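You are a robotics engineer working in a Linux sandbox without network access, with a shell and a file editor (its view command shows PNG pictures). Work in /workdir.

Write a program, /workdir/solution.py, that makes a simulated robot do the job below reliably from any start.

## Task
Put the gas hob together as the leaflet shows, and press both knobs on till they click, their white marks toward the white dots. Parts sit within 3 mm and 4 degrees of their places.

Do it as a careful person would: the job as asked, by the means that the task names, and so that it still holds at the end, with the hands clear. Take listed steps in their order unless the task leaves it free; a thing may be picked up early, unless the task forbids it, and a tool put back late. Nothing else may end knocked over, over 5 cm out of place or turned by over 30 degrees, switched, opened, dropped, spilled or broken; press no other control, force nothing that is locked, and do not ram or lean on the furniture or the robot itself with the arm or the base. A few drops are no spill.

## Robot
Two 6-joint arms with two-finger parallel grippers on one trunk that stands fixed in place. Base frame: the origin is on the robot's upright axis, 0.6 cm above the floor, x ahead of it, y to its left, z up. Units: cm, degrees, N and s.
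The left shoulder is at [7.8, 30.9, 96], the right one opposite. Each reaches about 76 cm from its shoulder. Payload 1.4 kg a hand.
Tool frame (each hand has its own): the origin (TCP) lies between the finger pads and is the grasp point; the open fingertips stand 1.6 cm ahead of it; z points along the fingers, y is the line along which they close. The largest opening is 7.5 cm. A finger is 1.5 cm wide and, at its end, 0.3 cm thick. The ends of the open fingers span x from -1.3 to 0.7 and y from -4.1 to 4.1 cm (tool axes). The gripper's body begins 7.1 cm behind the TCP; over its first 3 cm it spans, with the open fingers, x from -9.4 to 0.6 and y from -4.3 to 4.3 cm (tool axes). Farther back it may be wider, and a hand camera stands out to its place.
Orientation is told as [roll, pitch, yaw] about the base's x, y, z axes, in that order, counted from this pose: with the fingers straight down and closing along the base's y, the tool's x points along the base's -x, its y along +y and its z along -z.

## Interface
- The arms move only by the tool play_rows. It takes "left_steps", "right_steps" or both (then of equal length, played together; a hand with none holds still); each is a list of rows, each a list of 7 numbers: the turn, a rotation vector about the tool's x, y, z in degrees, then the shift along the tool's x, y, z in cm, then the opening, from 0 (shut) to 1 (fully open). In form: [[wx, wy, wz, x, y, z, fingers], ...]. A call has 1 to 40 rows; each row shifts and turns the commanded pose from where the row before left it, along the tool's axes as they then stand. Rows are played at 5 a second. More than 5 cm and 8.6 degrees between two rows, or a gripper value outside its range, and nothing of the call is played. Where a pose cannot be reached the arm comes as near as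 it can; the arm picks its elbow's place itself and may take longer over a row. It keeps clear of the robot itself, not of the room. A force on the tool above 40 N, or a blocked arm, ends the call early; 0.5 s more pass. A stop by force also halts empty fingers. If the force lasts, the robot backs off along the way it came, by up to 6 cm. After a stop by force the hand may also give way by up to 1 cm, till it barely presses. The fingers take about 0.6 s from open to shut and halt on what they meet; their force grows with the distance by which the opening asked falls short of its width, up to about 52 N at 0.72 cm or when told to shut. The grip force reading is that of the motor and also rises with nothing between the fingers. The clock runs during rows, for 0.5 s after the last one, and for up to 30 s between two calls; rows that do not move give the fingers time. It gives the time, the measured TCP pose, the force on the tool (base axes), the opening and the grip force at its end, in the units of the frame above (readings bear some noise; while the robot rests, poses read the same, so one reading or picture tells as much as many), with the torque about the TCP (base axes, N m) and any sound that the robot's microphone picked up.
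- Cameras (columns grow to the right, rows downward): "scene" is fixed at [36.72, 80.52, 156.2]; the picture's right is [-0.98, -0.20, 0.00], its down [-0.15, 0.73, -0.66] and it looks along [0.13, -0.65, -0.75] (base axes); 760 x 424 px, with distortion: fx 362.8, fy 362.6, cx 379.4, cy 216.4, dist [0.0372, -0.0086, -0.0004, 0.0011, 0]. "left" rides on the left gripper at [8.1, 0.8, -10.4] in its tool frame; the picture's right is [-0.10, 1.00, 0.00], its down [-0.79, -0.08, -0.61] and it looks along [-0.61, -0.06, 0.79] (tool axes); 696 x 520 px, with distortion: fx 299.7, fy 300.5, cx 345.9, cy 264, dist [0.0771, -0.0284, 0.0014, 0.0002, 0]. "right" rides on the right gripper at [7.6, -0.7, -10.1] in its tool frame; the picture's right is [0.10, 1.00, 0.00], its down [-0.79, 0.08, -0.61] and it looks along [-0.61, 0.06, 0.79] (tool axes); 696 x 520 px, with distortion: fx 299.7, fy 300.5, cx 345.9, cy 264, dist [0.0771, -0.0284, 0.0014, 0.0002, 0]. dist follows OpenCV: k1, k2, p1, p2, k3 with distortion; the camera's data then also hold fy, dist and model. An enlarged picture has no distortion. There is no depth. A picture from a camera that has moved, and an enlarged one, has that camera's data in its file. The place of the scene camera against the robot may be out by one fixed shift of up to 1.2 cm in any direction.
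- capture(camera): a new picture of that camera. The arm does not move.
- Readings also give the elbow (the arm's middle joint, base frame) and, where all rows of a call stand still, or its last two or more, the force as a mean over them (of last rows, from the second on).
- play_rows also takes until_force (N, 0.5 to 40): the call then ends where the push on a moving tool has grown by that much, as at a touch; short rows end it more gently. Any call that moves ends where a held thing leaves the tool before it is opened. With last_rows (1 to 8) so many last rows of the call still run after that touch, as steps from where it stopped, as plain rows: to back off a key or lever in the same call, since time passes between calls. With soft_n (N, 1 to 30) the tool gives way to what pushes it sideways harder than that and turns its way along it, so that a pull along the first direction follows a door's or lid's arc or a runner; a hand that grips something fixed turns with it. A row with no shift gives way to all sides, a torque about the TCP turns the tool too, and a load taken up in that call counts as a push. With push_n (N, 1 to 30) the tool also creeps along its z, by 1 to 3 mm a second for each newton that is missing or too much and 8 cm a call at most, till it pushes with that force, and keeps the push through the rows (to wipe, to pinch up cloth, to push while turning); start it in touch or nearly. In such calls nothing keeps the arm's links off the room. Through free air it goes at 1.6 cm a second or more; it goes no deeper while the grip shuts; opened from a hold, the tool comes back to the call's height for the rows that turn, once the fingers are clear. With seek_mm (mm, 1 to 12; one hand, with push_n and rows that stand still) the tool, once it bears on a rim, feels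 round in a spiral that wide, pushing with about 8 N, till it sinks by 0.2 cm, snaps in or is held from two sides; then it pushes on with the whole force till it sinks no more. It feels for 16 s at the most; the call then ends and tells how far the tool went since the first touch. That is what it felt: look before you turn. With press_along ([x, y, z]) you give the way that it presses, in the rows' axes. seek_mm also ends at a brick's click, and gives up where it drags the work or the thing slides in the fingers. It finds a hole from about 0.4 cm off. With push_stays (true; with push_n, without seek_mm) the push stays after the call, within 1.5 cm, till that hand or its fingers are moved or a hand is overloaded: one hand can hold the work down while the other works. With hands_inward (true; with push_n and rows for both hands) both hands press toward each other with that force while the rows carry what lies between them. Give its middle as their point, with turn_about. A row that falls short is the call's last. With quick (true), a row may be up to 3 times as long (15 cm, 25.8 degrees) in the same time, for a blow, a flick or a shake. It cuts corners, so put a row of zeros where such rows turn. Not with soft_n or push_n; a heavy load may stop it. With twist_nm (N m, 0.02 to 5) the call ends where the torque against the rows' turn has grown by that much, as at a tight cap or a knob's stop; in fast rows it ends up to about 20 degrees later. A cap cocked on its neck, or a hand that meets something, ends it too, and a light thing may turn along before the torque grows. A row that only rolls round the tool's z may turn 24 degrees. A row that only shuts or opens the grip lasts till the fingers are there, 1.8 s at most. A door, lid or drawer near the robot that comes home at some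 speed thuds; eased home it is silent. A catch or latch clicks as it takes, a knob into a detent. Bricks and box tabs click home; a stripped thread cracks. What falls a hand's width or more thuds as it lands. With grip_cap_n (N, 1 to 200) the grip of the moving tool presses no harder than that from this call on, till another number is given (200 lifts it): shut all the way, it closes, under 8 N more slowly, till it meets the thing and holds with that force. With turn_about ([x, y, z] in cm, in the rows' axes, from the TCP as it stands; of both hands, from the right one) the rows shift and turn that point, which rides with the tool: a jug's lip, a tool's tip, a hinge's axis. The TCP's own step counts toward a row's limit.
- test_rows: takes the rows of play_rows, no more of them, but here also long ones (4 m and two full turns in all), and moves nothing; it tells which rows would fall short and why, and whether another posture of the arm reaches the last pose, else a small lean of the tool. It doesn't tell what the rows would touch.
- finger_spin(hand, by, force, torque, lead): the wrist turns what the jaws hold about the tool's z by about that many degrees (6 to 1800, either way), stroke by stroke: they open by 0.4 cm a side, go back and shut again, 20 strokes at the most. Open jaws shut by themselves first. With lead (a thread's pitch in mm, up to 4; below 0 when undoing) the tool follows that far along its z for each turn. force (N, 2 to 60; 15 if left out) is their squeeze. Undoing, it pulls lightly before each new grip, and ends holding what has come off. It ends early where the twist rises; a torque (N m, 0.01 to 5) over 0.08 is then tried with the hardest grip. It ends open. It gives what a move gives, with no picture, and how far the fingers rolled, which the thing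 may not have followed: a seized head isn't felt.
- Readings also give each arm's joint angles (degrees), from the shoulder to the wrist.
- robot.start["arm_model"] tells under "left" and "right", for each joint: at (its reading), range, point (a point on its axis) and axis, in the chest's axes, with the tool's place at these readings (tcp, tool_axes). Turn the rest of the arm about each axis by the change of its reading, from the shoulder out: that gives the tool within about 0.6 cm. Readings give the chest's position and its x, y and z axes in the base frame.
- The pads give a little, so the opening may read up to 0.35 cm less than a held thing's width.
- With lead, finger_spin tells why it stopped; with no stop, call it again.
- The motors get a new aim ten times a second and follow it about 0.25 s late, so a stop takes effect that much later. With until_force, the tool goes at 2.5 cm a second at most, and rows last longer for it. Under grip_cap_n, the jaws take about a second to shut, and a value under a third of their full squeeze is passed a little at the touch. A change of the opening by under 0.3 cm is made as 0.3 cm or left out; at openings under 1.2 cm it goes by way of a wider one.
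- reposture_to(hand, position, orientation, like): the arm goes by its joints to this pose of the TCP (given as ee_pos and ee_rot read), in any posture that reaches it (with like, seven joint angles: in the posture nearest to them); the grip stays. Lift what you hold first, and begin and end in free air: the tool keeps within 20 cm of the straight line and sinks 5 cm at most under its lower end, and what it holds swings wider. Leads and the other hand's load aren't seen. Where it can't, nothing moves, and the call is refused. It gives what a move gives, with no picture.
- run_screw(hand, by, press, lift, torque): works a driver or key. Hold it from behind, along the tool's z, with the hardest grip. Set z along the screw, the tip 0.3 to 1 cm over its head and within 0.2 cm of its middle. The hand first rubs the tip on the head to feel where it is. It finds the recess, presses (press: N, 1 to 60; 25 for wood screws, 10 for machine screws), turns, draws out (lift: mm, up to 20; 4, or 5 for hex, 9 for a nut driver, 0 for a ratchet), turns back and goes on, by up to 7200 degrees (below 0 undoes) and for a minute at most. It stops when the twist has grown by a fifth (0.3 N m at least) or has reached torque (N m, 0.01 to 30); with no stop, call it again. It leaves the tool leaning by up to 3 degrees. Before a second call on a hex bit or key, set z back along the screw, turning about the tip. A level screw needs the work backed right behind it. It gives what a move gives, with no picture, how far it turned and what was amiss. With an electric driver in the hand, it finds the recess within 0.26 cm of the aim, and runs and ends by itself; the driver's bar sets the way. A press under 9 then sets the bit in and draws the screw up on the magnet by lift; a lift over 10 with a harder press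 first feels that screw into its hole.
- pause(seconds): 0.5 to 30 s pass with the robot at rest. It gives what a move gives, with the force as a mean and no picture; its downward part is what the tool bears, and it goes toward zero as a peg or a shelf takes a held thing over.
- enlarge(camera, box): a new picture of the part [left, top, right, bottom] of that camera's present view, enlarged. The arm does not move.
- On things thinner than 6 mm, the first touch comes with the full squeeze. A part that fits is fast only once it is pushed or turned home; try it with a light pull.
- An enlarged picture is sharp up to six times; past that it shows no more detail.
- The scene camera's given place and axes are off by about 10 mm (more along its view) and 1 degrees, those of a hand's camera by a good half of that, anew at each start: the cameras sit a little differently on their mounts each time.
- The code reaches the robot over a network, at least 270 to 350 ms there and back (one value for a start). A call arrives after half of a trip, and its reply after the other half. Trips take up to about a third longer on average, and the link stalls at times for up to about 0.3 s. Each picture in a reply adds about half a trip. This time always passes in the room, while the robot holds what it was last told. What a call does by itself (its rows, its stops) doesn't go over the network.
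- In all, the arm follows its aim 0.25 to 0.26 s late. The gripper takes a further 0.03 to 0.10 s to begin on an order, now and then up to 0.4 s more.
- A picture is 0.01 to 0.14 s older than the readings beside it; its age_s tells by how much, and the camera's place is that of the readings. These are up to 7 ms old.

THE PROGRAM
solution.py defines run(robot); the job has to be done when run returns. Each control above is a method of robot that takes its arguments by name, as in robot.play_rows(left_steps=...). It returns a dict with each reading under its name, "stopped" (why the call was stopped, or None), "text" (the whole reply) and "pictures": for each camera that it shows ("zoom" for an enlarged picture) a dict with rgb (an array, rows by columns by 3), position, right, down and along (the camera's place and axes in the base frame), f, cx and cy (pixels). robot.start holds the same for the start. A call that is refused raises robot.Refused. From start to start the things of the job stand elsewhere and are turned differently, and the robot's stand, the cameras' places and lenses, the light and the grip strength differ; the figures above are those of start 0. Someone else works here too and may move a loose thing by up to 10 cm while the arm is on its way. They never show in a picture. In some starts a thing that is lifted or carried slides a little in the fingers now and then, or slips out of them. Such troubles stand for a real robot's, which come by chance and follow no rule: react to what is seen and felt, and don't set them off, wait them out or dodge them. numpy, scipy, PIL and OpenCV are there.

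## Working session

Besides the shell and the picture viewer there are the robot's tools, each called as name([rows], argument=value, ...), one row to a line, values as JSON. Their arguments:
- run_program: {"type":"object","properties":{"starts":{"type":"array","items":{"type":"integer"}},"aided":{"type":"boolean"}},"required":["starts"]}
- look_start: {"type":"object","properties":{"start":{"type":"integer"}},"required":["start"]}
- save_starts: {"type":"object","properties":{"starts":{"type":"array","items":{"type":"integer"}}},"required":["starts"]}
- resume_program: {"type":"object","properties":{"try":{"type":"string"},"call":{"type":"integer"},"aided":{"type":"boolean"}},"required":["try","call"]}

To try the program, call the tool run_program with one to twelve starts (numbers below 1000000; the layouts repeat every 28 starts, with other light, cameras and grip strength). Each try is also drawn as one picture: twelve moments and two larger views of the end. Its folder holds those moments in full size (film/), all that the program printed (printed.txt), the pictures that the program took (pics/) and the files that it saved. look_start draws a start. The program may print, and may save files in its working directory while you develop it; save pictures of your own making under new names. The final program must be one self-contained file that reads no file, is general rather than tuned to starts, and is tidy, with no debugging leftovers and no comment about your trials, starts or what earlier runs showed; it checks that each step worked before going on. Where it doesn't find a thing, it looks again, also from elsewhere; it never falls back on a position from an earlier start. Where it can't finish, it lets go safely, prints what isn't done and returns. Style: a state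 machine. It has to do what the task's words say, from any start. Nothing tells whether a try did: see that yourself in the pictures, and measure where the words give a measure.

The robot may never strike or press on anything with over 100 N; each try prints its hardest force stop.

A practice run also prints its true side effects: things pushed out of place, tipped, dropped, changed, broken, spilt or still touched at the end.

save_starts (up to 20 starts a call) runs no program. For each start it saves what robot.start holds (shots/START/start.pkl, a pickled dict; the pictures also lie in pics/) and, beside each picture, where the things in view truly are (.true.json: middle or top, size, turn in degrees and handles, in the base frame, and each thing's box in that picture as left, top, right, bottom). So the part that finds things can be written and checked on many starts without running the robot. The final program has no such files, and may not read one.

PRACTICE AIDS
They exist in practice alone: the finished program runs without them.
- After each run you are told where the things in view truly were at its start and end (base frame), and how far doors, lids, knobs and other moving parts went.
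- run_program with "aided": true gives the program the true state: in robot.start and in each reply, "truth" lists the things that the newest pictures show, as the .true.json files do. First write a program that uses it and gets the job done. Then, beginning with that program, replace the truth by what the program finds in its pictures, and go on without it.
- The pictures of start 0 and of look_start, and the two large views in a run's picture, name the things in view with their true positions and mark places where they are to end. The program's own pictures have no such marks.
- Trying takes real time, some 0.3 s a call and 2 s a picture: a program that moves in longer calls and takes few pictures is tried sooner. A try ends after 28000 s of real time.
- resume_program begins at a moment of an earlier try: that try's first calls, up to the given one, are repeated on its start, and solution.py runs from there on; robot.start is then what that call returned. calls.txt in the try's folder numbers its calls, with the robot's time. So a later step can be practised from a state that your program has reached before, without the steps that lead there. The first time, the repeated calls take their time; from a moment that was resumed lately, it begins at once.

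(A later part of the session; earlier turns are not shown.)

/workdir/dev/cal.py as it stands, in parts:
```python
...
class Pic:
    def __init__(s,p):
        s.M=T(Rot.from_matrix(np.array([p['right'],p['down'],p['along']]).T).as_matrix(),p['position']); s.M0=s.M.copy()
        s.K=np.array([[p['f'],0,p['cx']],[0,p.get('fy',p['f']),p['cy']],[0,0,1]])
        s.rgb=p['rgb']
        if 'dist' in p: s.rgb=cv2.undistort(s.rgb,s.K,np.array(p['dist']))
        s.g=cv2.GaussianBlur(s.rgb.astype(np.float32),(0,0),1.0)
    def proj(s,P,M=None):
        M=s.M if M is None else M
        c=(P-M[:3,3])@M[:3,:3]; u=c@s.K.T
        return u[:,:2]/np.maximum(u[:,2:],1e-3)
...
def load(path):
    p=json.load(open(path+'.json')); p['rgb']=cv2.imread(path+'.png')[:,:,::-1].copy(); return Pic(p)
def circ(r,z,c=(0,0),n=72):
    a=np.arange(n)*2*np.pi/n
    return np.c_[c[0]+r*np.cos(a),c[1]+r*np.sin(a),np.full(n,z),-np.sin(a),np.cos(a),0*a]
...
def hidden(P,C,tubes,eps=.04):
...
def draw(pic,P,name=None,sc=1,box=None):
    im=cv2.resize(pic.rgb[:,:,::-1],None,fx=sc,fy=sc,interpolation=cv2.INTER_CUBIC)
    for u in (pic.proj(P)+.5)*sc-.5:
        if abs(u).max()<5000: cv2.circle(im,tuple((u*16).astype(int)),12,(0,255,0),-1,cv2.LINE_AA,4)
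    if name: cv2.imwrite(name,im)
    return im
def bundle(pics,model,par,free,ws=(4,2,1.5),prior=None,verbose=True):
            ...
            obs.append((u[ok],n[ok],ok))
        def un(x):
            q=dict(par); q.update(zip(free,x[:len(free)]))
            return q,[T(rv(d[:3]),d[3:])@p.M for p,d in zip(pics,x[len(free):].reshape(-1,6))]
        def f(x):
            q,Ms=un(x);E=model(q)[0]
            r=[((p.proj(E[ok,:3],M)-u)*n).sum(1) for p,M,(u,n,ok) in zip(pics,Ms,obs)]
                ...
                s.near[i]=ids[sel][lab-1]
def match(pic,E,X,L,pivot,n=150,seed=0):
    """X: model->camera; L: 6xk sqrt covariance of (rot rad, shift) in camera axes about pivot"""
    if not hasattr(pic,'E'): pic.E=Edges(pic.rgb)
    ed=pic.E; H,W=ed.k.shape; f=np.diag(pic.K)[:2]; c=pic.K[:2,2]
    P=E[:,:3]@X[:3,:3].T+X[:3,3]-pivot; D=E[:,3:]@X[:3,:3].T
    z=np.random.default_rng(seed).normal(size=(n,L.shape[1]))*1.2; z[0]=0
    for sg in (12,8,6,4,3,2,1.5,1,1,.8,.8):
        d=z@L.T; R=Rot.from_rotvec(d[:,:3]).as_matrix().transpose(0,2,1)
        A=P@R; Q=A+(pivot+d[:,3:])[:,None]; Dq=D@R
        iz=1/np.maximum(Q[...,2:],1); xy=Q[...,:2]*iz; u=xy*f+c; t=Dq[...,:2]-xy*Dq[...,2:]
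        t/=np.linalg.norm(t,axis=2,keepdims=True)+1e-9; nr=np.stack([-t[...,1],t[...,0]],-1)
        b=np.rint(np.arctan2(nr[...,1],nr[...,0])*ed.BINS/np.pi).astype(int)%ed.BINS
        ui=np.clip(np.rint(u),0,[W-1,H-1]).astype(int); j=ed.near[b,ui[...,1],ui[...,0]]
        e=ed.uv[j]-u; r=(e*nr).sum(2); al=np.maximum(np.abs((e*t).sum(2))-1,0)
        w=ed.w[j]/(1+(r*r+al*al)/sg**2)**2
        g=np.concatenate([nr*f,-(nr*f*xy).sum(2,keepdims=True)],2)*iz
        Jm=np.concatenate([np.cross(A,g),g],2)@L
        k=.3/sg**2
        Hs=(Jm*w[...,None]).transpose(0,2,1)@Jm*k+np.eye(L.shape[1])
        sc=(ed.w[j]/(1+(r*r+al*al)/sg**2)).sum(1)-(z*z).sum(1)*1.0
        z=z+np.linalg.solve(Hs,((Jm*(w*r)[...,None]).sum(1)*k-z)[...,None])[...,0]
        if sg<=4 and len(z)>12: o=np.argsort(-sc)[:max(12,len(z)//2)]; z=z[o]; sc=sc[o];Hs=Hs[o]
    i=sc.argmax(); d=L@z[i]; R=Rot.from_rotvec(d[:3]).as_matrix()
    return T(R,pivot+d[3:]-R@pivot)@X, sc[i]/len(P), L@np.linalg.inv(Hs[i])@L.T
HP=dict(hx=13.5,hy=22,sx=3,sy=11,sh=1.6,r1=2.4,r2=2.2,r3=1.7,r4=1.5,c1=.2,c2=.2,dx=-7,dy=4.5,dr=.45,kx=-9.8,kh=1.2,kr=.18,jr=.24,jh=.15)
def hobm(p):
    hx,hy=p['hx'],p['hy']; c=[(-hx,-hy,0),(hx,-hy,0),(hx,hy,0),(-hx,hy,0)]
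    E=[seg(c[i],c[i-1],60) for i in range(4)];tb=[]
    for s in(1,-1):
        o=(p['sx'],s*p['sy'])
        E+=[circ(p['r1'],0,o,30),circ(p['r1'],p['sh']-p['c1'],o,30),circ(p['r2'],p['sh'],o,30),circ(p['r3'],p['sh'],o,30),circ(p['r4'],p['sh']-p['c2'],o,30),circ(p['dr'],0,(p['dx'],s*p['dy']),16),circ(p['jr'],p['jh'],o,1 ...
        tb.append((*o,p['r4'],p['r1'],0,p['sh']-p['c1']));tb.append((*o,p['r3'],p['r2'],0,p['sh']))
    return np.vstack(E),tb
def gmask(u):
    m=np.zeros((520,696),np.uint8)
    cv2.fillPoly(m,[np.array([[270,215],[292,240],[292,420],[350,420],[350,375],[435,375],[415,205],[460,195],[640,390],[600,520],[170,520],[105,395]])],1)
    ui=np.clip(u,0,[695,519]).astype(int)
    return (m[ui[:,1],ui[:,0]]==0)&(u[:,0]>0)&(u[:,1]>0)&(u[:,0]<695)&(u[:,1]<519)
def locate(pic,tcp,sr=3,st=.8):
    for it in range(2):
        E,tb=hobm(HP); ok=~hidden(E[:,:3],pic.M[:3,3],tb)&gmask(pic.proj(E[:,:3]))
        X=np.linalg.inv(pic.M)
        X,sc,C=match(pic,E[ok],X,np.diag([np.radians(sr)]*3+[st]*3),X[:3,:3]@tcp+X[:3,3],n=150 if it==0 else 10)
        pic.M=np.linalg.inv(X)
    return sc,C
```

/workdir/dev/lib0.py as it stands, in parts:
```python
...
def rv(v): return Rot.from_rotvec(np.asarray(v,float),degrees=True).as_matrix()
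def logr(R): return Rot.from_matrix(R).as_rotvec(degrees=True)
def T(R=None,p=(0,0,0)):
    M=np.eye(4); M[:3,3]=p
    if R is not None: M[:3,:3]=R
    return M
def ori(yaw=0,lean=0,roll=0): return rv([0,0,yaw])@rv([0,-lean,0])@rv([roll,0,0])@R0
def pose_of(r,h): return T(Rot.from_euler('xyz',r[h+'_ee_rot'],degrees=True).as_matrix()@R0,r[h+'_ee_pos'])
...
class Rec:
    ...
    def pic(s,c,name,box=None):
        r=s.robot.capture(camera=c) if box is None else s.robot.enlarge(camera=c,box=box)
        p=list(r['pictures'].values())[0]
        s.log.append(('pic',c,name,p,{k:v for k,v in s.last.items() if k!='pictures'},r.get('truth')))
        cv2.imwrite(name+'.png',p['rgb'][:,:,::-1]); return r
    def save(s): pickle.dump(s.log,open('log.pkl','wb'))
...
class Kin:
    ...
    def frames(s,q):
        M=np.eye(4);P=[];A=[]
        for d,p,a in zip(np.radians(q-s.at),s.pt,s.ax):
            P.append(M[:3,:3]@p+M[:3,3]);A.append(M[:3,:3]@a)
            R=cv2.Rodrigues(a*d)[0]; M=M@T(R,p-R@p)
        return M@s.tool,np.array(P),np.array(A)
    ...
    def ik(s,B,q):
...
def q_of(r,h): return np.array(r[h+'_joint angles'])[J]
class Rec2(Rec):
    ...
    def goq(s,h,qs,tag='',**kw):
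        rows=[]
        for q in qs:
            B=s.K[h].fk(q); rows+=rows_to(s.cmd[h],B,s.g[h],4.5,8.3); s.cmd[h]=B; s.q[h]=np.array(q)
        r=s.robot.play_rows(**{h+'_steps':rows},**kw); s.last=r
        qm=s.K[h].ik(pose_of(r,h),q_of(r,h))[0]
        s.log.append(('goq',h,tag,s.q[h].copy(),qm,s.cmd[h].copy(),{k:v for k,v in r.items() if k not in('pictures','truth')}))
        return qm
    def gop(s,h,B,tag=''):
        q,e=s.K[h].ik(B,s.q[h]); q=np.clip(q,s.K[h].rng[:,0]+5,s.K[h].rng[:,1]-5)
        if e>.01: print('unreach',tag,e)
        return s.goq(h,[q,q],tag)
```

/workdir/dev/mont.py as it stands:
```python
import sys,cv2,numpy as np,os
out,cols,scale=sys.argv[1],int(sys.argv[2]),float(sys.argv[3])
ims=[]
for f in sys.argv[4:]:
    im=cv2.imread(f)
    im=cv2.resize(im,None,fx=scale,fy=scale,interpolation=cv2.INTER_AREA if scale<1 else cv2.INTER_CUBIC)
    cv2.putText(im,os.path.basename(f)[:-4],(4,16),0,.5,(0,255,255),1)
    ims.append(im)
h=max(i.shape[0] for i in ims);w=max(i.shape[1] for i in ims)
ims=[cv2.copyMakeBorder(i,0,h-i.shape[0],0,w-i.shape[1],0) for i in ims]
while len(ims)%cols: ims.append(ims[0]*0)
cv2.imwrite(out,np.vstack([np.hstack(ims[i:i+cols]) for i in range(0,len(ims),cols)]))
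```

```bash
cd /workdir/dev; python3 - <<'E'
import re
s=open('cal.py').read()
s=s.replace("def match(pic,E,X,L,pivot,n=150,seed=0):","def match(pic,E,X,L,pivot,n=150,seed=0,sgs=(12,8,6,4,3,2,1.5,1,1,.8,.8),Z=None):")
s=s.replace("    for sg in (12,8,6,4,3,2,1.5,1,1,.8,.8):","    if Z is not None: z=z@Z.T*np.linspace(0.2,1.5,n)[:,None]\n    for sg in sgs:")
s=s.replace("if sg<=4 and len(z)>12","if sg<=1.5 and len(z)>12")
s=s.replace("""        X,sc,C=match(pic,E[ok],X,np.diag([np.radians(sr)]*3+[st]*3),X[:3,:3]@tcp+X[:3,3],n=150 if it==0 else 10)""",
"""        L=np.diag([np.radians(sr)]*3+[st]*3)
        if it==0: X,sc,C=match(pic,E[ok],X,L,X[:3,:3]@tcp+X[:3,3],n=100)
        else: X,sc,C=match(pic,E[ok],X,L,X[:3,:3]@tcp+X[:3,3],n=100,seed=it,sgs=(4,3,2,2,2,1.5,1,1,.8,.8),Z=np.linalg.inv(L)@np.linalg.cholesky(C)*15)""")
s=s.replace("    for it in range(2):","    for it in range(3):").replace("sx=3,","sx=3.2,").replace("jr=.24","jr=.27").replace("kh=1.2","kh=1.3")
s=s.replace("cv2.undistort(s.rgb,s.K,np.array(p['dist']))","cv2.remap(s.rgb,*cv2.initUndistortRectifyMap(s.K,np.array(p['dist']),None,s.K,s.rgb.shape[1::-1],cv2.CV_32F),cv2.INTER_CUBIC,borderMode=cv2.BORDER_REPLICATE)")
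s=s.replace("(u[:,0]>0)&(u[:,1]>0)&(u[:,0]<695)&(u[:,1]<519)","(u[:,0]>20)&(u[:,1]>15)&(u[:,0]<675)&(u[:,1]<505)")
open('cal.py','w').write(s)
E
cat > c3.py <<'E'
from cal import *
out=[]
for st in(2,7,8):
    log=pickle.load(open(f'../runs/007_start{st}/log.pkl','rb')); H=log[-1][1];Hi=np.linalg.inv(H)
    for e in log:
        if e[0]=='pic' and e[1]!='scene' and 'g' not in e[2][4:]:
            h=e[1];p=Pic(e[3]); p.M=Hi@p.M; tcp=Hi@pose_of(e[4],h); M0=p.M.copy()
            if 'z' in e[2]: out[-1]['zoom']=e[3]; continue
            sc,C=locate(p,tcp[:3,3]); tt=p.M@np.linalg.inv(M0)@tcp
            if st==7:print(st,e[2],f'{sc:.2f}',(H[:3,:3]@(tt-tcp)[:3,3]).round(2),(H[:3,:3]@logr(tt[:3,:3]@tcp[:3,:3].T)).round(1),q_of(e[4],h))
            out.append(dict(st=st,h=h,name=e[2],raw=e[3],M=p.M,M0=p.M0,C=C,sc=sc,r=e[4],H=H,am=log[-1][2][h]))
pickle.dump(out,open('c3.pkl','wb'))
E
python3 c3.py
cat > c4.py <<'E'
from cal import *
out=pickle.load(open('c3.pkl','rb'))
ims=[]
for o in out:
    if 'zoom' in o:
        p=Pic(o['zoom']);p.M=o['M'];E,tb=hobm(HP);E=E[~hidden(E[:,:3],p.M[:3,3],tb)]
        ims.append(cv2.resize(draw(p,E[:,:3]),None,fx=.65,fy=.65,interpolation=cv2.INTER_AREA))
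ims=ims[::4]
cv2.imwrite('../view/a.png',np.vstack([np.hstack(ims[i:i+4]) for i in (0,4,8)]))
E
python3 c4.py
```

```text
7 left0 0.70 [-0.7   0.51  0.18] [-0.7 -0.2 -0.1] [ 19.8  34.8  72.3  43.2  79.4 -18.6]
7 left1 0.74 [-0.33  0.57  0.23] [-1.   0.2  0.3] [ 23.6  30.7  86.   50.9  84.2 -23. ]
7 left2 0.69 [-0.77 -0.37  0.09] [-0.9  0.2  0. ] [ 24.6  27.6  79.5  52.  113.1  46.5]
7 left3 0.77 [-0.58 -0.04  0.03] [-0.7  0.2  0.4] [ 26.4  43.9  67.7  49.7 112.3  46.5]
7 left4 0.67 [-0.67  0.31  0.3 ] [-1.   0.1  0.2] [18.  23.9 87.8 52.1 93.7 11.2]
7 left5 0.75 [-0.46  0.7   0.15] [-0.8 -0.2  0. ] [ 12.   17.1 107.2  28.6  60.  -43.8]
7 left6 0.72 [-0.56 -0.23  0.1 ] [-0.6  0.1 -0.6] [ 17.   56.8  41.9  61.4 103.9  33.2]
7 left7 0.79 [-0.68 -0.06  0.42] [-1.1  0.  -0.1] [13.5 41.2 69.3 54.4 99.4 31.5]
7 left8 0.67 [-0.18  0.76  0.33] [-0.8  0.5 -0.2] [ 21.1  64.9  14.9  75.5  76.1 -29.8]
7 left9 0.67 [-0.57 -0.11  0.44] [-1.   0.   0.3] [15.8 28.1 81.8 67.2 91.8 31. ]
7 left10 0.69 [-0.36 -0.05  0.33] [-1.2 -0.   0.3] [14.2 36.5 68.3 73.  92.8 43.1]
7 left11 0.72 [-0.68  0.04  0.29] [-1.2  0.3  0.1] [ 15.9  25.9  94.6  38.4 104.4  33.1]
7 left12 0.76 [-0.5   0.58  0.14] [-0.9  0.  -0.1] [ 20.6  25.7  99.1  30.2  78.7 -23.3]
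7 left13 0.67 [-0.62  0.18  0.37] [-1.1  0.1  0.3] [17.5 27.9 87.8 53.5 94.4 21.6]
7 left14 0.76 [-0.48  0.29  0.01] [-2.6 -0.3 -2.3] [ 12.6  31.   79.8  47.3 103.4  30.8]
7 left15 0.78 [-0.53  0.23  0.48] [-1.   0.3  0.3] [26.7 38.3 64.8 74.  91.2 18.4]
7 left16 0.79 [-0.62  0.37  0.29] [-0.9 -0.4  0.1] [12.6 54.2 43.  60.5 88.4 -4.7]
7 left17 0.77 [-0.31  0.57  0.16] [-0.9  0.2  0.4] [ 29.6  37.1  76.1  59.5  87.5 -17.5]
7 left18 0.80 [-0.78  0.26  0.16] [-0.9 -0.2 -0.2] [ 8.8 32.1 80.1 36.7 89.8 -0.2]
7 left19 0.74 [-0.57  0.68  0.19] [-0.9 -0.2 -0. ] [  8.9  23.7  94.6  35.2  70.5 -34.3]
7 left20 0.72 [-0.53  0.82  0.25] [-0.7  0.1 -0.3] [ 16.4  27.8  87.2  31.3  62.1 -35.1]
7 left21 0.72 [-0.68  0.08  0.14] [-0.9  0.4 -0. ] [ 26.3  25.3  95.9  34.4 107.4  33.7]
7 right0 0.64 [-0.11 -0.1   0.06] [-1.3 -1.8  0.3] [ 30.7  47.6  57.4  70.5  86.2 -46.2]
7 right1 0.62 [-0.21  0.06 -0.07] [-1.5 -1.3 -0.5] [33.9 34.9 81.1 34.1 96.8 11.1]
7 right2 0.58 [-0.24  0.24 -0.08] [-1.7 -1.4  0.2] [41.3 39.8 60.1 65.3 96.5 20.8]
7 right3 0.66 [-0.28  0.35 -0.17] [-1.7 -1.5  0.1] [36.4 60.4 33.9 72.6 96.5 27. ]
7 right4 0.60 [-0.32  0.1  -0.07] [-1.6 -1.7  0.2] [ 29.3  42.3  61.5  60.3  78.5 -35.4]
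7 right5 0.68 [-0.11  0.05 -0.29] [-1.4 -1.8 -0.2] [44.5 46.5 53.2 57.3 87.3 -7. ]
7 right6 0.69 [-0.15  0.15 -0.29] [-1.7 -1.4 -0.2] [ 44.3  55.1  49.   51.7 106.1  31.4]
7 right7 0.74 [-0.35  0.38 -0.02] [-2.  -1.  -0.4] [ 30.1  48.7  46.7  62.9 115.8  47.2]
7 right8 0.68 [-0.3   0.27 -0.11] [-1.7 -1.5  0.1] [ 43.   38.5  66.3  56.9 103.5  33.9]
7 right9 0.62 [-0.15  0.16 -0.16] [-1.7 -1.   0.2] [ 37.5  40.1  64.5  65.7 100.8  45.6]
7 right10 0.69 [-0.27  0.1  -0.09] [-1.5 -1.5 -0.4] [ 21.   41.9  64.7  41.4  78.5 -18. ]
7 right11 0.65 [-0.23  0.17  0.02] [-1.7 -1.  -0.5] [ 35.7  31.   94.7  19.7 114.9  31. ]
7 right12 0.72 [-0.14  0.19 -0.16] [-1.9 -0.8 -1. ] [ 35.8  49.7  63.6  38.3 121.2  42.5]
7 right13 0.61 [ 0.11  0.   -0.43] [-1.1 -1.9  0.6] [30.2 42.9 69.1 67.5 90.4 12.2]
7 right14 0.63 [-0.25  0.14 -0.12] [-1.6 -1.6  0.1] [ 33.2  57.7  39.4  67.2  82.  -27.1]
7 right15 0.60 [-0.1   0.17 -0.24] [-1.7 -1.1  0.1] [ 34.1  52.8  43.6  72.9 101.4  45.3]
7 right16 0.61 [-0.2  -0.09 -0.11] [-1.3 -1.7 -0.5] [ 27.2  22.1  92.4  40.3  64.8 -42.4]
7 right17 0.67 [-0.21  0.13 -0.24] [-1.4 -1.6 -0. ] [ 38.   38.6  72.7  44.7  84.1 -12.9]
7 right18 0.60 [-0.21 -0.01 -0.09] [-1.3 -1.8  0.4] [ 31.6  31.8  76.6  61.7  83.7 -32. ]
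7 right19 0.59 [-0.11  0.19 -0.2 ] [-1.7 -1.2  0.1] [ 34.1  52.8  48.   68.1 100.   38.8]
7 right20 0.66 [-0.24  0.02 -0.21] [-1.4 -1.5 -0.7] [ 22.6  53.5  54.6  33.5  74.4 -18.7]
7 right21 0.62 [-0.14  0.14 -0.02] [-1.7 -0.8 -0.4] [ 42.   31.8  94.6  21.6 120.8  38.7]
```

View /workdir/view/a.png

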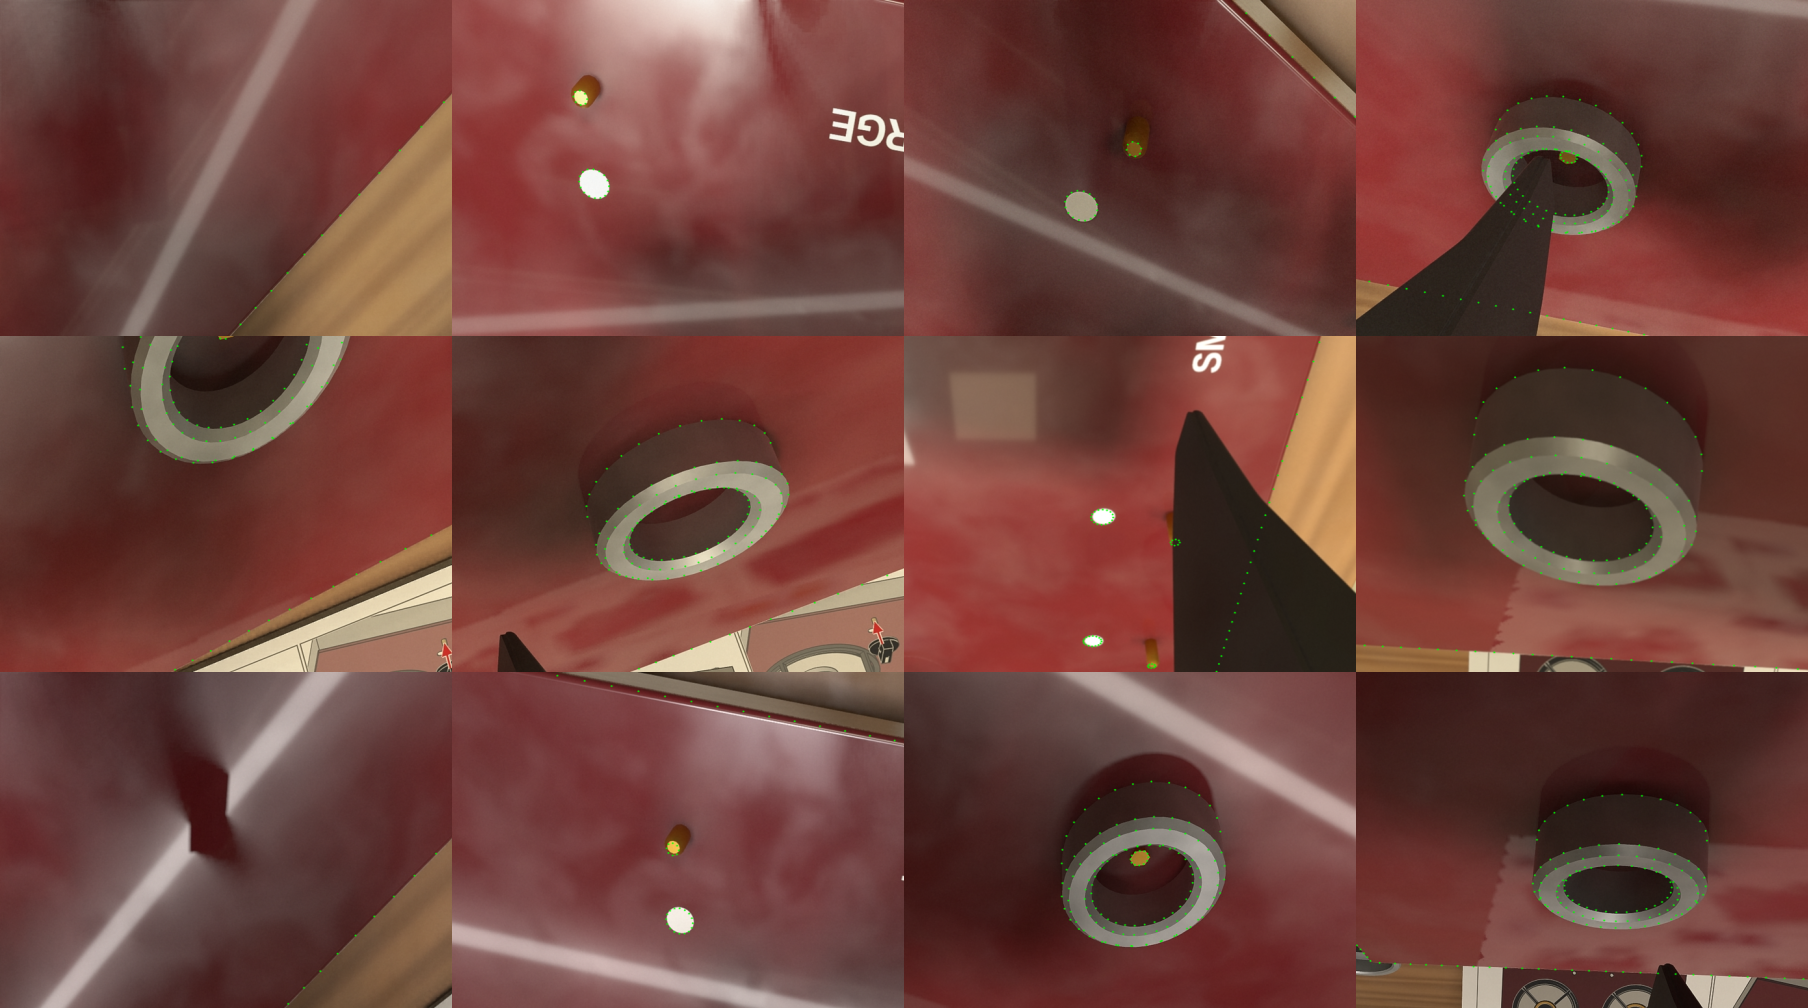

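```bash
cd /workdir/dev; python3 - <<'E'
s=open('cal.py').read()
s=s.replace("""        def un(x):
            q=dict(par); q.update(zip(free,x[:len(free)]))
            return q,[T(rv(d[:3]),d[3:])@p.M for p,d in zip(pics,x[len(free):].reshape(-1,6))]""","""        def un(x):
            q=dict(par); q.update(zip(free,x[:len(free)])); D=x[len(free):].reshape(-1,6)
            Ms=[]
            for p,d in zip(pics,D): Ms.append(Ms[-1] if hasattr(p,'same') else T(rv(d[:3]),d[3:])@p.M)
            return q,Ms""")
open('cal.py','w').write(s)
E
cat > c5.py <<'E'
from cal import *
out=pickle.load(open('c3.pkl','rb'))
for st in (2,7,8):
  pics=[]
  for o in out:
    if 'zoom' in o and o['st']==st:
        p=Pic(o['raw']);p.M=o['M'];p.mask=gmask;pics.append(p)
        p=Pic(o['zoom']);p.M=o['M'];p.same=1;pics.append(p)
  bundle(pics,hobm,HP,[k for k in HP if k!='sy'],ws=(2,1.5))
E
python3 c5.py
cat > c6.py <<'E'
from cal import *
out=pickle.load(open('c3.pkl','rb'))
def twist(a,p,o): return np.r_[a,np.cross(a,o-p)*np.pi/180]
def basis(K,q,which):
    M,P,A=K.frames(q);o=M[:3,3];I=np.eye(3);cols=[];sd=[]
    for j in range(6): cols.append(twist(A[j],P[j],o));sd.append(2)
    for j in range(3): cols.append(np.r_[M[:3,j],0,0,0]);sd.append(1)
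    for j in range(3): cols.append(np.r_[0,0,0,M[:3,j]]);sd.append(1)
    for j in range(3): cols.append(np.r_[0,0,0,I[j]]);sd.append(1)
    if 'g' in which:
        com=[(P[1]+P[2])/2,(P[2]+P[3])/2,P[5]]
        for j in(1,2,3):
            tq=sum(A[j]@np.cross(c-P[j],[0,0,-1]) for c in com[j-1:])/50
            cols.append(twist(A[j],P[j],o)*tq);sd.append(1)
    if 't' in which:
        for j in range(2): cols.append(twist(I[j],P[0],o));sd.append(1)
    if 's' in which:
        for j in range(6): cols.append(twist(A[j],P[j],o)*(q[j]-[0,35,75,55,90,0][j])/57);sd.append(1)
    if 'l' in which:
        for j in (1,2): cols.append(np.r_[0,0,0,(P[j+1]-P[j])/26]);sd.append(.3)
    return np.array(cols).T,np.array(sd)
for which in('','g','gt','gs','gtsl'):
  print('==',which)
  for st in(2,7,8):
    for h in('left','right'):
        Bs=[];ys=[]
        for o in out:
            if o['st']==st and o['h']==h:
                K=Kin(o['am']);tcp=pose_of(o['r'],h);q=K.ik(tcp,q_of(o['r'],h))[0]
                tt=o['H']@o['M']@np.linalg.inv(o['M0'])@tcp
                B,sd=basis(K,q,which);Bs.append(B);ys.append(np.r_[logr(tt[:3,:3]@tcp[:3,:3].T),(tt-tcp)[:3,3]])
        Bs=np.array(Bs);ys=np.array(ys);W=np.array([.15]*3+[.05]*3)
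        x=least_squares(lambda x:np.r_[((Bs@x-ys)/W).ravel(),x/sd],np.zeros(len(sd)),loss='soft_l1').x
        print(st,h,(np.median(abs(Bs@x-ys),0)*1.48).round(2),x.round(1) if which in('g','gtsl') else '')
E
python3 c6.py
```

```text
med 0.17260409023892695 {'hx': 13.419, 'hy': 21.899, 'sx': 3.298, 'sh': 1.608, 'r1': 2.396, 'r2': 2.196, 'r3': 1.71, 'r4': 1.51, 'c1': 0.208, 'c2': 0.208, 'dx': -6.891, 'dy': 4.502, 'dr': 0.448, 'kx': -9.692, 'kh': 1.279, 'kr': 0.176, 'jr': 0.268, 'jh': 0.126}
med 0.22701823204552113 {'hx': 13.378, 'hy': 21.884, 'sx': 3.252, 'sh': 1.606, 'r1': 2.398, 'r2': 2.199, 'r3': 1.709, 'r4': 1.508, 'c1': 0.211, 'c2': 0.208, 'dx': -6.939, 'dy': 4.507, 'dr': 0.453, 'kx': -9.745, 'kh': 1.278, 'kr': 0.176, 'jr': 0.273, 'jh': 0.134}
med 0.18610105206309624 {'hx': 13.386, 'hy': 21.878, 'sx': 3.248, 'sh': 1.602, 'r1': 2.395, 'r2': 2.197, 'r3': 1.71, 'r4': 1.509, 'c1': 0.207, 'c2': 0.206, 'dx': -6.945, 'dy': 4.504, 'dr': 0.446, 'kx': -9.743, 'kh': 1.263, 'kr': 0.172, 'jr': 0.269, 'jh': 0.126}
== 
2 left [0.11 0.29 0.16 0.07 0.1  0.08] 
2 right [0.13 0.15 0.12 0.07 0.06 0.13] 
7 left [0.09 0.08 0.12 0.08 0.08 0.09] 
7 right [0.17 0.15 0.15 0.06 0.08 0.08] 
8 left [0.23 0.17 0.12 0.07 0.09 0.09] 
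8 right [0.13 0.22 0.22 0.1  0.11 0.1 ] 
== g
2 left [0.14 0.31 0.15 0.06 0.07 0.07] [ 0.3 -0.7  0.4  2.9  4.8  1.9  0.4  0.1 -0.4 -0.3  0.6 -0.4  0.8 -0.9 -0.5  0.4 -0.2  1.2]
2 right [0.11 0.18 0.12 0.05 0.04 0.11] [ 0.2 -0.8 -1.1  0.2 -1.3 -0.5  0.5 -0.2 -0.1 -0.3  0.2  0.3 -0.1 -0.4 -0.7  0.4  0.6  0.3]
7 left [0.08 0.08 0.12 0.06 0.08 0.08] [-0.4 -1.2  0.5 -0.3 -1.  -0.  -0.   0.1  0.   0.4  0.  -0.5  0.1  0.1 -0.3  0.2  0.4  0.3]
7 right [0.15 0.12 0.15 0.05 0.09 0.08] [ 0.1 -0.3  0.2 -0.3  1.6 -0.5  0.5 -0.1 -0.1  0.1  0.2 -0.  -0.4  0.3 -0.2  0.2 -0.4  1.2]
8 left [0.23 0.28 0.12 0.06 0.07 0.09] [-0.4 -0.9  0.1  1.4 -0.7 -0.1 -0.  -0.2  0.   1.  -0.   0.3  0.3 -0.1 -0.7  0.4 -0.5  1.4]
8 right [0.12 0.21 0.22 0.1  0.11 0.1 ] [-0.2  0.6 -0.5  3.7  0.1  0.6  0.3 -0.4  0.1 -0.1  0.3 -1.   1.  -0.2 -0.4  0.2 -0.5  0.8]
== gt
2 left [0.15 0.3  0.16 0.07 0.08 0.06] 
2 right [0.07 0.17 0.11 0.04 0.05 0.05] 
7 left [0.07 0.07 0.12 0.07 0.09 0.1 ] 
7 right [0.14 0.16 0.14 0.06 0.07 0.05] 
8 left [0.16 0.25 0.12 0.06 0.07 0.07] 
8 right [0.11 0.25 0.12 0.07 0.11 0.07] 
== gs
2 left [0.14 0.34 0.13 0.04 0.08 0.05] 
2 right [0.1  0.16 0.11 0.05 0.04 0.09] 
7 left [0.09 0.07 0.1  0.06 0.08 0.09] 
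7 right [0.16 0.11 0.13 0.05 0.09 0.08] 
8 left [0.22 0.25 0.14 0.06 0.07 0.07] 
8 right [0.13 0.19 0.2  0.1  0.11 0.1 ] 
== gtsl
2 left [0.11 0.31 0.15 0.04 0.09 0.06] [ 0.3 -0.  -0.4  3.6  4.6  1.9  0.4 -0.1 -0.4 -0.3  0.6 -0.4  0.8 -0.8 -1.  -0.1 -0.1  1.   0.2 -0.1 -0.1  0.5  0.  -0.1 -0.3  0.1  0.3 -0.1]
2 right [0.08 0.15 0.12 0.04 0.04 0.05] [ 0.1 -1.3 -2.5  0.7 -1.8 -0.5  0.4 -0.2 -0.1 -0.3  0.2  0.4 -0.1 -0.4 -0.7  1.4  0.8  0.1 -0.2 -0.7 -0.  -0.7  0.8  0.2 -0.2 -0.  -0.2 -0.3]
7 left [0.07 0.09 0.13 0.07 0.09 0.08] [-0.3 -0.7  0.  -0.2 -1.3  0.  -0.1  0.2 -0.   0.4  0.  -0.6 -0.1  0.2 -0.5  0.2  0.5  0.   0.1 -0.4 -0.3  0.  -0.  -0.1  0.1 -0.1  0.1  0.1]
7 right [0.1  0.09 0.13 0.05 0.07 0.06] [ 0.2 -0.6 -0.7  0.3  1.  -0.3  0.6 -0.1 -0.1  0.1  0.1 -0.1 -0.2  0.1 -0.5  0.6  0.   0.3 -0.4 -0.6 -0.  -0.1  0.3 -0.1 -0.   0.   0.1 -0.1]
8 left [0.16 0.22 0.12 0.05 0.08 0.07] [-0.5  0.3 -0.4  1.9 -1.1 -0.1 -0.  -0.3  0.   1.  -0.   0.3  0.2 -0.  -1.   0.2 -0.4  0.6  0.1 -0.9 -0.2  0.1 -0.1 -0.3 -0.2  0.   0.2  0.1]
8 right [0.13 0.23 0.12 0.07 0.1  0.05] [-0.3  2.1 -0.8  4.1 -0.7  0.9  0.3 -0.3  0.2 -0.1  0.2 -1.2  1.2 -0.1 -0.8 -0.4 -0.4  0.6 -0.1 -1.4 -0.   0.9  0.4 -0.  -0.   0.  -0.1 -0.1]
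```

```bash
cd /workdir/dev; cat > c7.py <<'E'
from cal import *
log=pickle.load(open('../runs/006_start1/log.pkl','rb'))
PI={e[2]:e for e in log if e[0]=='pic'}
def basem(p):
    return np.vstack([circ(p['R'],p['zb']),circ(p['R'],2.5-p['c']),circ(p['R']-p['c'],2.5),circ(p['ri']+p['ci'],2.5),circ(p['ri'],2.5-p['ci']),circ(p['ri'],p['zf']),circ(p['rd'],p['zd'],n=40)]),[(0,0,p['ri'],p['R'],p['zb'],2.5-p['c']),(0,0,p['ri']+p['ci'],p['R']-p['c'],p['zb'],2.5),(0,0,-1,p['R'],p['zb'],p['zf'])]
def ringm(p):
    return np.vstack([circ(p['R'],p['zb']),circ(p['R'],1.7-p['c']),circ(p['R']-p['c'],1.7),circ(p['ri']+p['ci'],1.7),circ(p['ri'],1.7-p['ci']),circ(p['ri'],p['z0'])]),[(0,0,p['ri'],p['R'],p['zb'],1.7-p['c']),(0,0,p['ri']+p['ci'],p['R']-p['c'],p['zb'],1.7)]
def platem(p):
    return np.vstack([circ(p['R'],p['z0']),circ(p['R'],1.2),circ(p['ri'],1.2),circ(p['ri'],p['zf']),circ(p['ro'],p['zf']),circ(p['ro'],p['zc']),circ(p['rh'],p['zc']),circ(p['rh'],p['z0'])]),[(0,0,p['ri'],p['R'],0,1.2),(0,0,p['rh'],p['ro'],0,p['zc']),(0,0,p['rh'],p['R'],0,p['zf'])]
jobs=[(basem,dict(R=3.7,zb=1.2,c=.12,ri=3.25,ci=.15,zf=1.7,rd=1.1,zd=1.7),[50.8,40.4,74.6],['z1','z2','z3','z4']),
(ringm,dict(R=3.6,zb=.6,c=.12,ri=2.0,ci=.15,z0=0),[40.8,39.4,74.6],['z3','z4','z7']),
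(platem,dict(R=7.4,z0=0,ri=7.2,zf=.2,ro=2.7,rh=2.5,zc=1.2),[45.9,53,74.6],['z6','z9','a6','a5'])]
ims=[]
for m,par,pos,names in jobs:
    pics=[]
    for n in names:
        e=PI[n];p=Pic(e[3]);p.M=T(None,-np.array(pos))@p.M;tcp=pose_of(e[4],'left')[:3,3]-pos
        for it in range(4):
            E,tb=m(par); u=p.proj(E[:,:3]); ok=~hidden(E[:,:3],p.M[:3,3],tb)&(u>0).all(1)&(u<[696,520]).all(1)
            X=np.linalg.inv(p.M);L=np.diag([np.radians(3)]*3+[.8]*3)
            if it==0: X,sc,C=match(p,E[ok],X,L,X[:3,:3]@tcp+X[:3,3],n=400)
            else: X,sc,C=match(p,E[ok],X,L,X[:3,:3]@tcp+X[:3,3],n=200,seed=it,sgs=(4,3,2,2,2,1.5,1,1,.8,.8),Z=np.linalg.inv(L)@np.linalg.cholesky(C)*25)
            p.M=np.linalg.inv(X)
        print(n,sc);pics.append(p)
    par=bundle(pics,m,par,[k for k in par if k!='R'],ws=(4,3,2,2,1.5))
    for p in pics[:2]:
        E,tb=m(par);ims.append(draw(p,E[~hidden(E[:,:3],p.M[:3,3],tb),:3]))
cv2.imwrite('../view/a.png',np.hstack([np.vstack(ims[i:i+2]) for i in (0,2,4)]))
E
python3 c7.py
```

```text
z1 0.3408539276474107
z2 0.31022404207715815
z3 0.38892667382627755
z4 0.38851908541692376
med 0.17156059030355858 {'zb': 1.168, 'c': 0.102, 'ri': 3.19, 'ci': 0.107, 'zf': 1.607, 'rd': 1.084, 'zd': 1.618}
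z3 0.49492110463880123
z4 0.49620527331700565
z7 0.6446124402357317
med 0.1868373197899591 {'zb': 0.613, 'c': 0.114, 'ri': 2.039, 'ci': 0.119, 'z0': 0.068}
z6 0.33142993293520223
z9 0.37659316812765997
a6 0.4300388350708994
a5 0.3892143227040368
med 0.5185619371442152 {'z0': 0.251, 'ri': 7.395, 'zf': 0.245, 'ro': 2.714, 'rh': 2.448, 'zc': 1.269}
```

View /workdir/view/a.png

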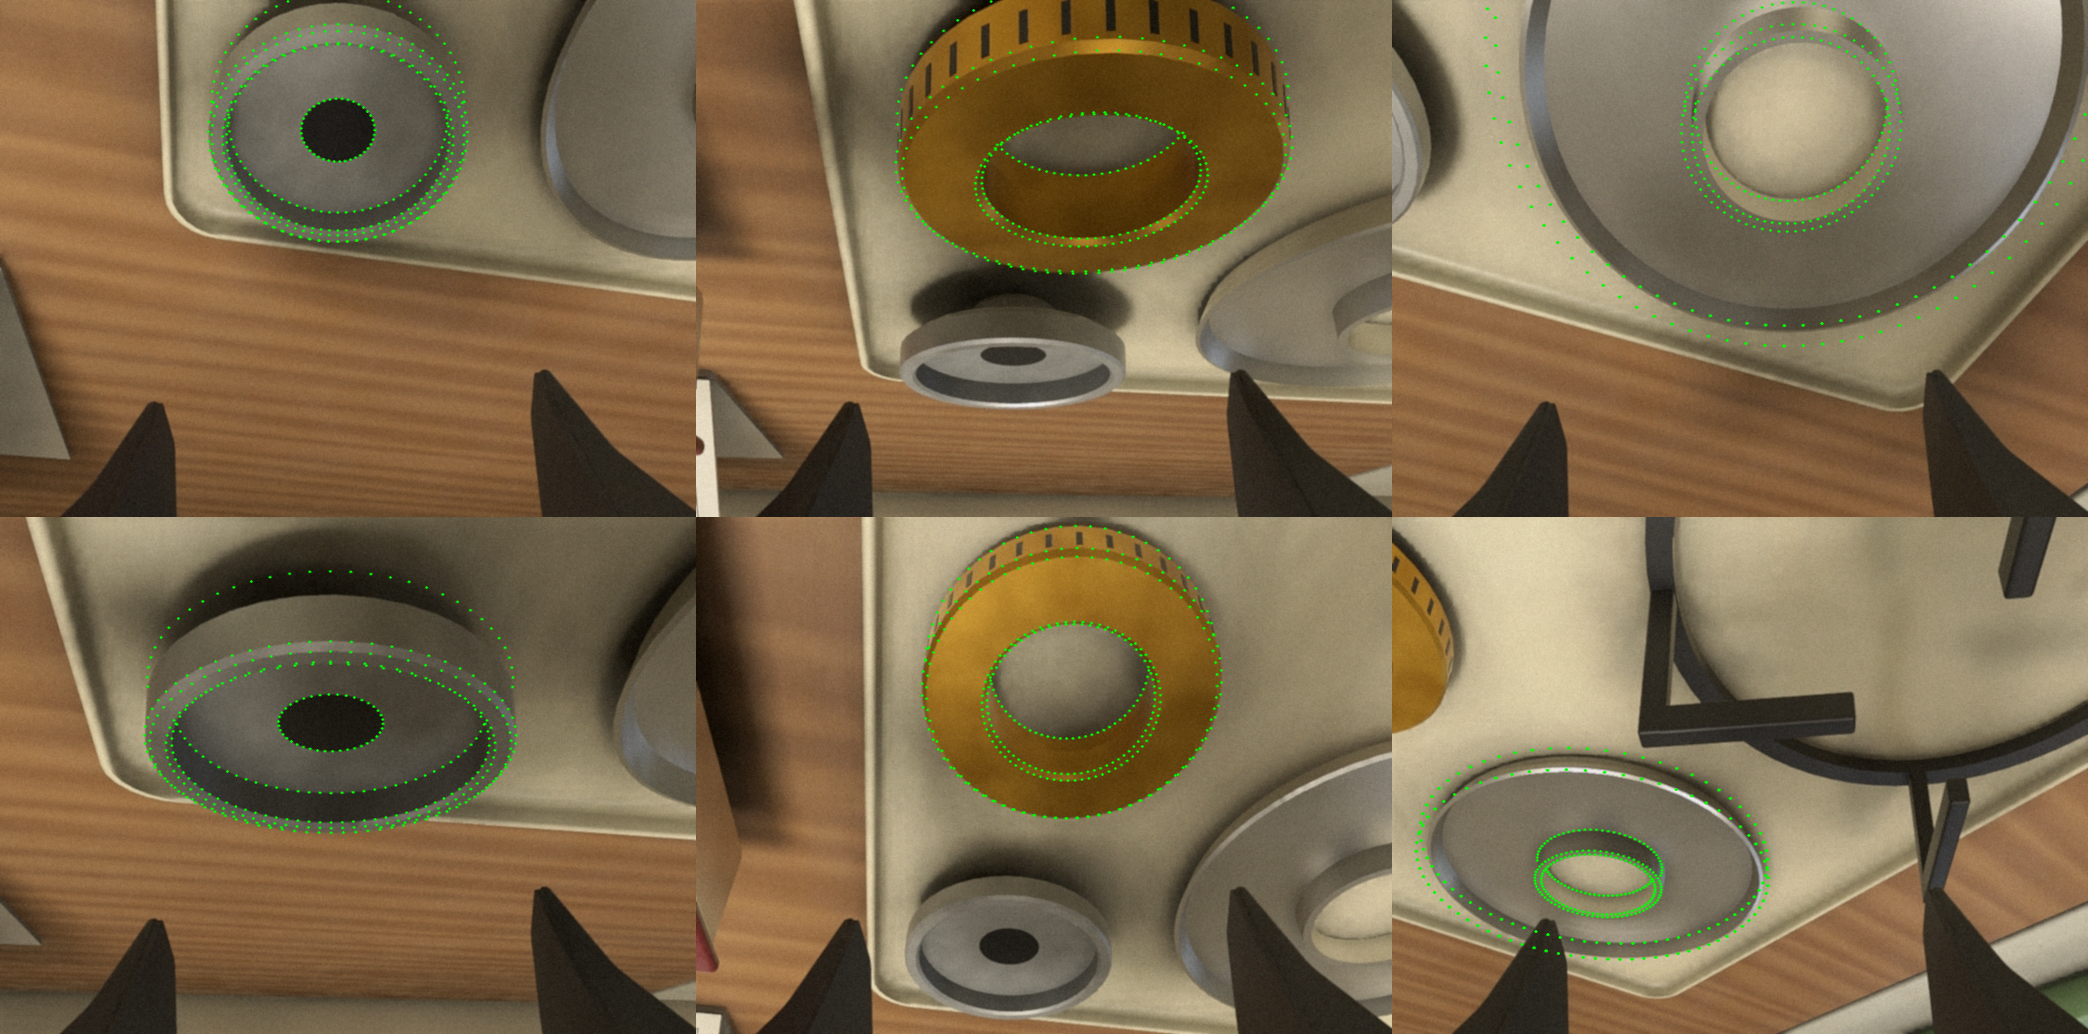

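```bash
cd /workdir; cat > dev/e4.py <<'E'
def run(robot):
    np.set_printoptions(suppress=True)
    b=Rec2(robot)
    amp=np.array([1,2,2.4,2,1,1])
    def go(h,B):
        b.gop(h,B); q=b.q[h]; b.goq(h,[q+amp*(-1)**j*(1-j/10) for j in range(11)],'d')
    go('right',T(ori(75,50),[40,-2,100]))
    k=0
    for yaw,g in[(0,1),(0,0),(-90,1),(-90,0),(-45,.5),(60,1),(60,.2)]:
        b.g['left']=g
        go('left',T(ori(yaw,0),[42,12,92])); b.pic('right',f'a{k}',[190,90,490,315]);b.pic('right',f'z{k}',[280,125,420,230]);k+=1
    b.save()
E
cat dev/lib0.py dev/e4.py > solution.py
```

```text
(no output)
```

run_program(starts=[7])

```text
start 7: the program ran to its end; ended at 58 s after 30 calls; force stops 0; side effects: none; picture: runs/008_start7/film.png
truly, at the start (base frame, cm): gas hob middle [52.7, 7.0, 77.0], turned -95.0 degrees; drip plate middle [66.8, 50.9, 74.1], turned -176.0 degrees; large burner base middle [67.9, 36.7, 74.8], turned 87.0 degrees; large flame ring middle [57.9, 37.2, 74.4], turned 87.0 degrees; large burner cap middle [48.4, 37.5, 74.3], turned 87.0 degrees; pan support middle [46.0, 50.8, 76.5], turned -93.0 degrees; drip plate middle [56.5, -37.5, 74.1], turned 83.0 degrees; small burner base middle [63.6, -23.5, 74.8], turned -39.0 degrees; small flame ring middle [51.6, -23.8, 74.4], turned 83.0 degrees; small burner cap middle [45.2, -20.4, 74.3], turned 67.0 degrees; pan support middle [37.6, -35.3, 76.5], turned -97.0 degrees; gas knob middle [39.9, 37.7, 74.7], turned -128.0 degrees; gas knob middle [31.4, -22.5, 74.7], turned 152.0 degrees; purple burner tray middle [47.1, -32.2, 73.8], turned -97.0 degrees; cream burner tray middle [54.8, 46.2, 73.8], turned -93.0 degrees
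truly, at the end (base frame, cm): gas hob middle [52.7, 7.0, 77.0], turned -95.0 degrees; drip plate middle [66.8, 50.9, 74.1], turned -176.0 degrees; large burner base middle [67.9, 36.7, 74.8], turned 87.0 degrees; large flame ring middle [57.9, 37.2, 74.4], turned 87.0 degrees; large burner cap middle [48.4, 37.5, 74.3], turned 87.0 degrees; pan support middle [46.0, 50.8, 76.5], turned -93.0 degrees; small burner base middle [63.6, -23.5, 74.8], turned -39.0 degrees; small burner cap middle [45.2, -20.4, 74.3], turned 67.0 degrees; pan support middle [37.6, -35.3, 76.5], turned -97.0 degrees; gas knob middle [39.9, 37.7, 74.7], turned -128.0 degrees; gas knob middle [31.4, -22.5, 74.7], turned 152.0 degrees; purple burner tray middle [47.1, -32.2, 73.8], turned -97.0 degrees; cream burner tray middle [54.8, 46.2, 73.8], turned -93.0 degrees; hob leaflet middle [81.6, 4.3, 86.4], turned -103.0 degrees
```

```bash
cd /workdir/runs/008_start7; cat printed.txt; for f in [az]?.png; do python3 -c "
import cv2;cv2.imwrite('r$f',cv2.imread('$f')[::-1,::-1])"; done; python3 ../../dev/mont.py ../../view/a.png 3 0.9 ra0.png ra2.png ra3.png ra5.png rz1.png rz2.png
```

```text
(no output)
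```

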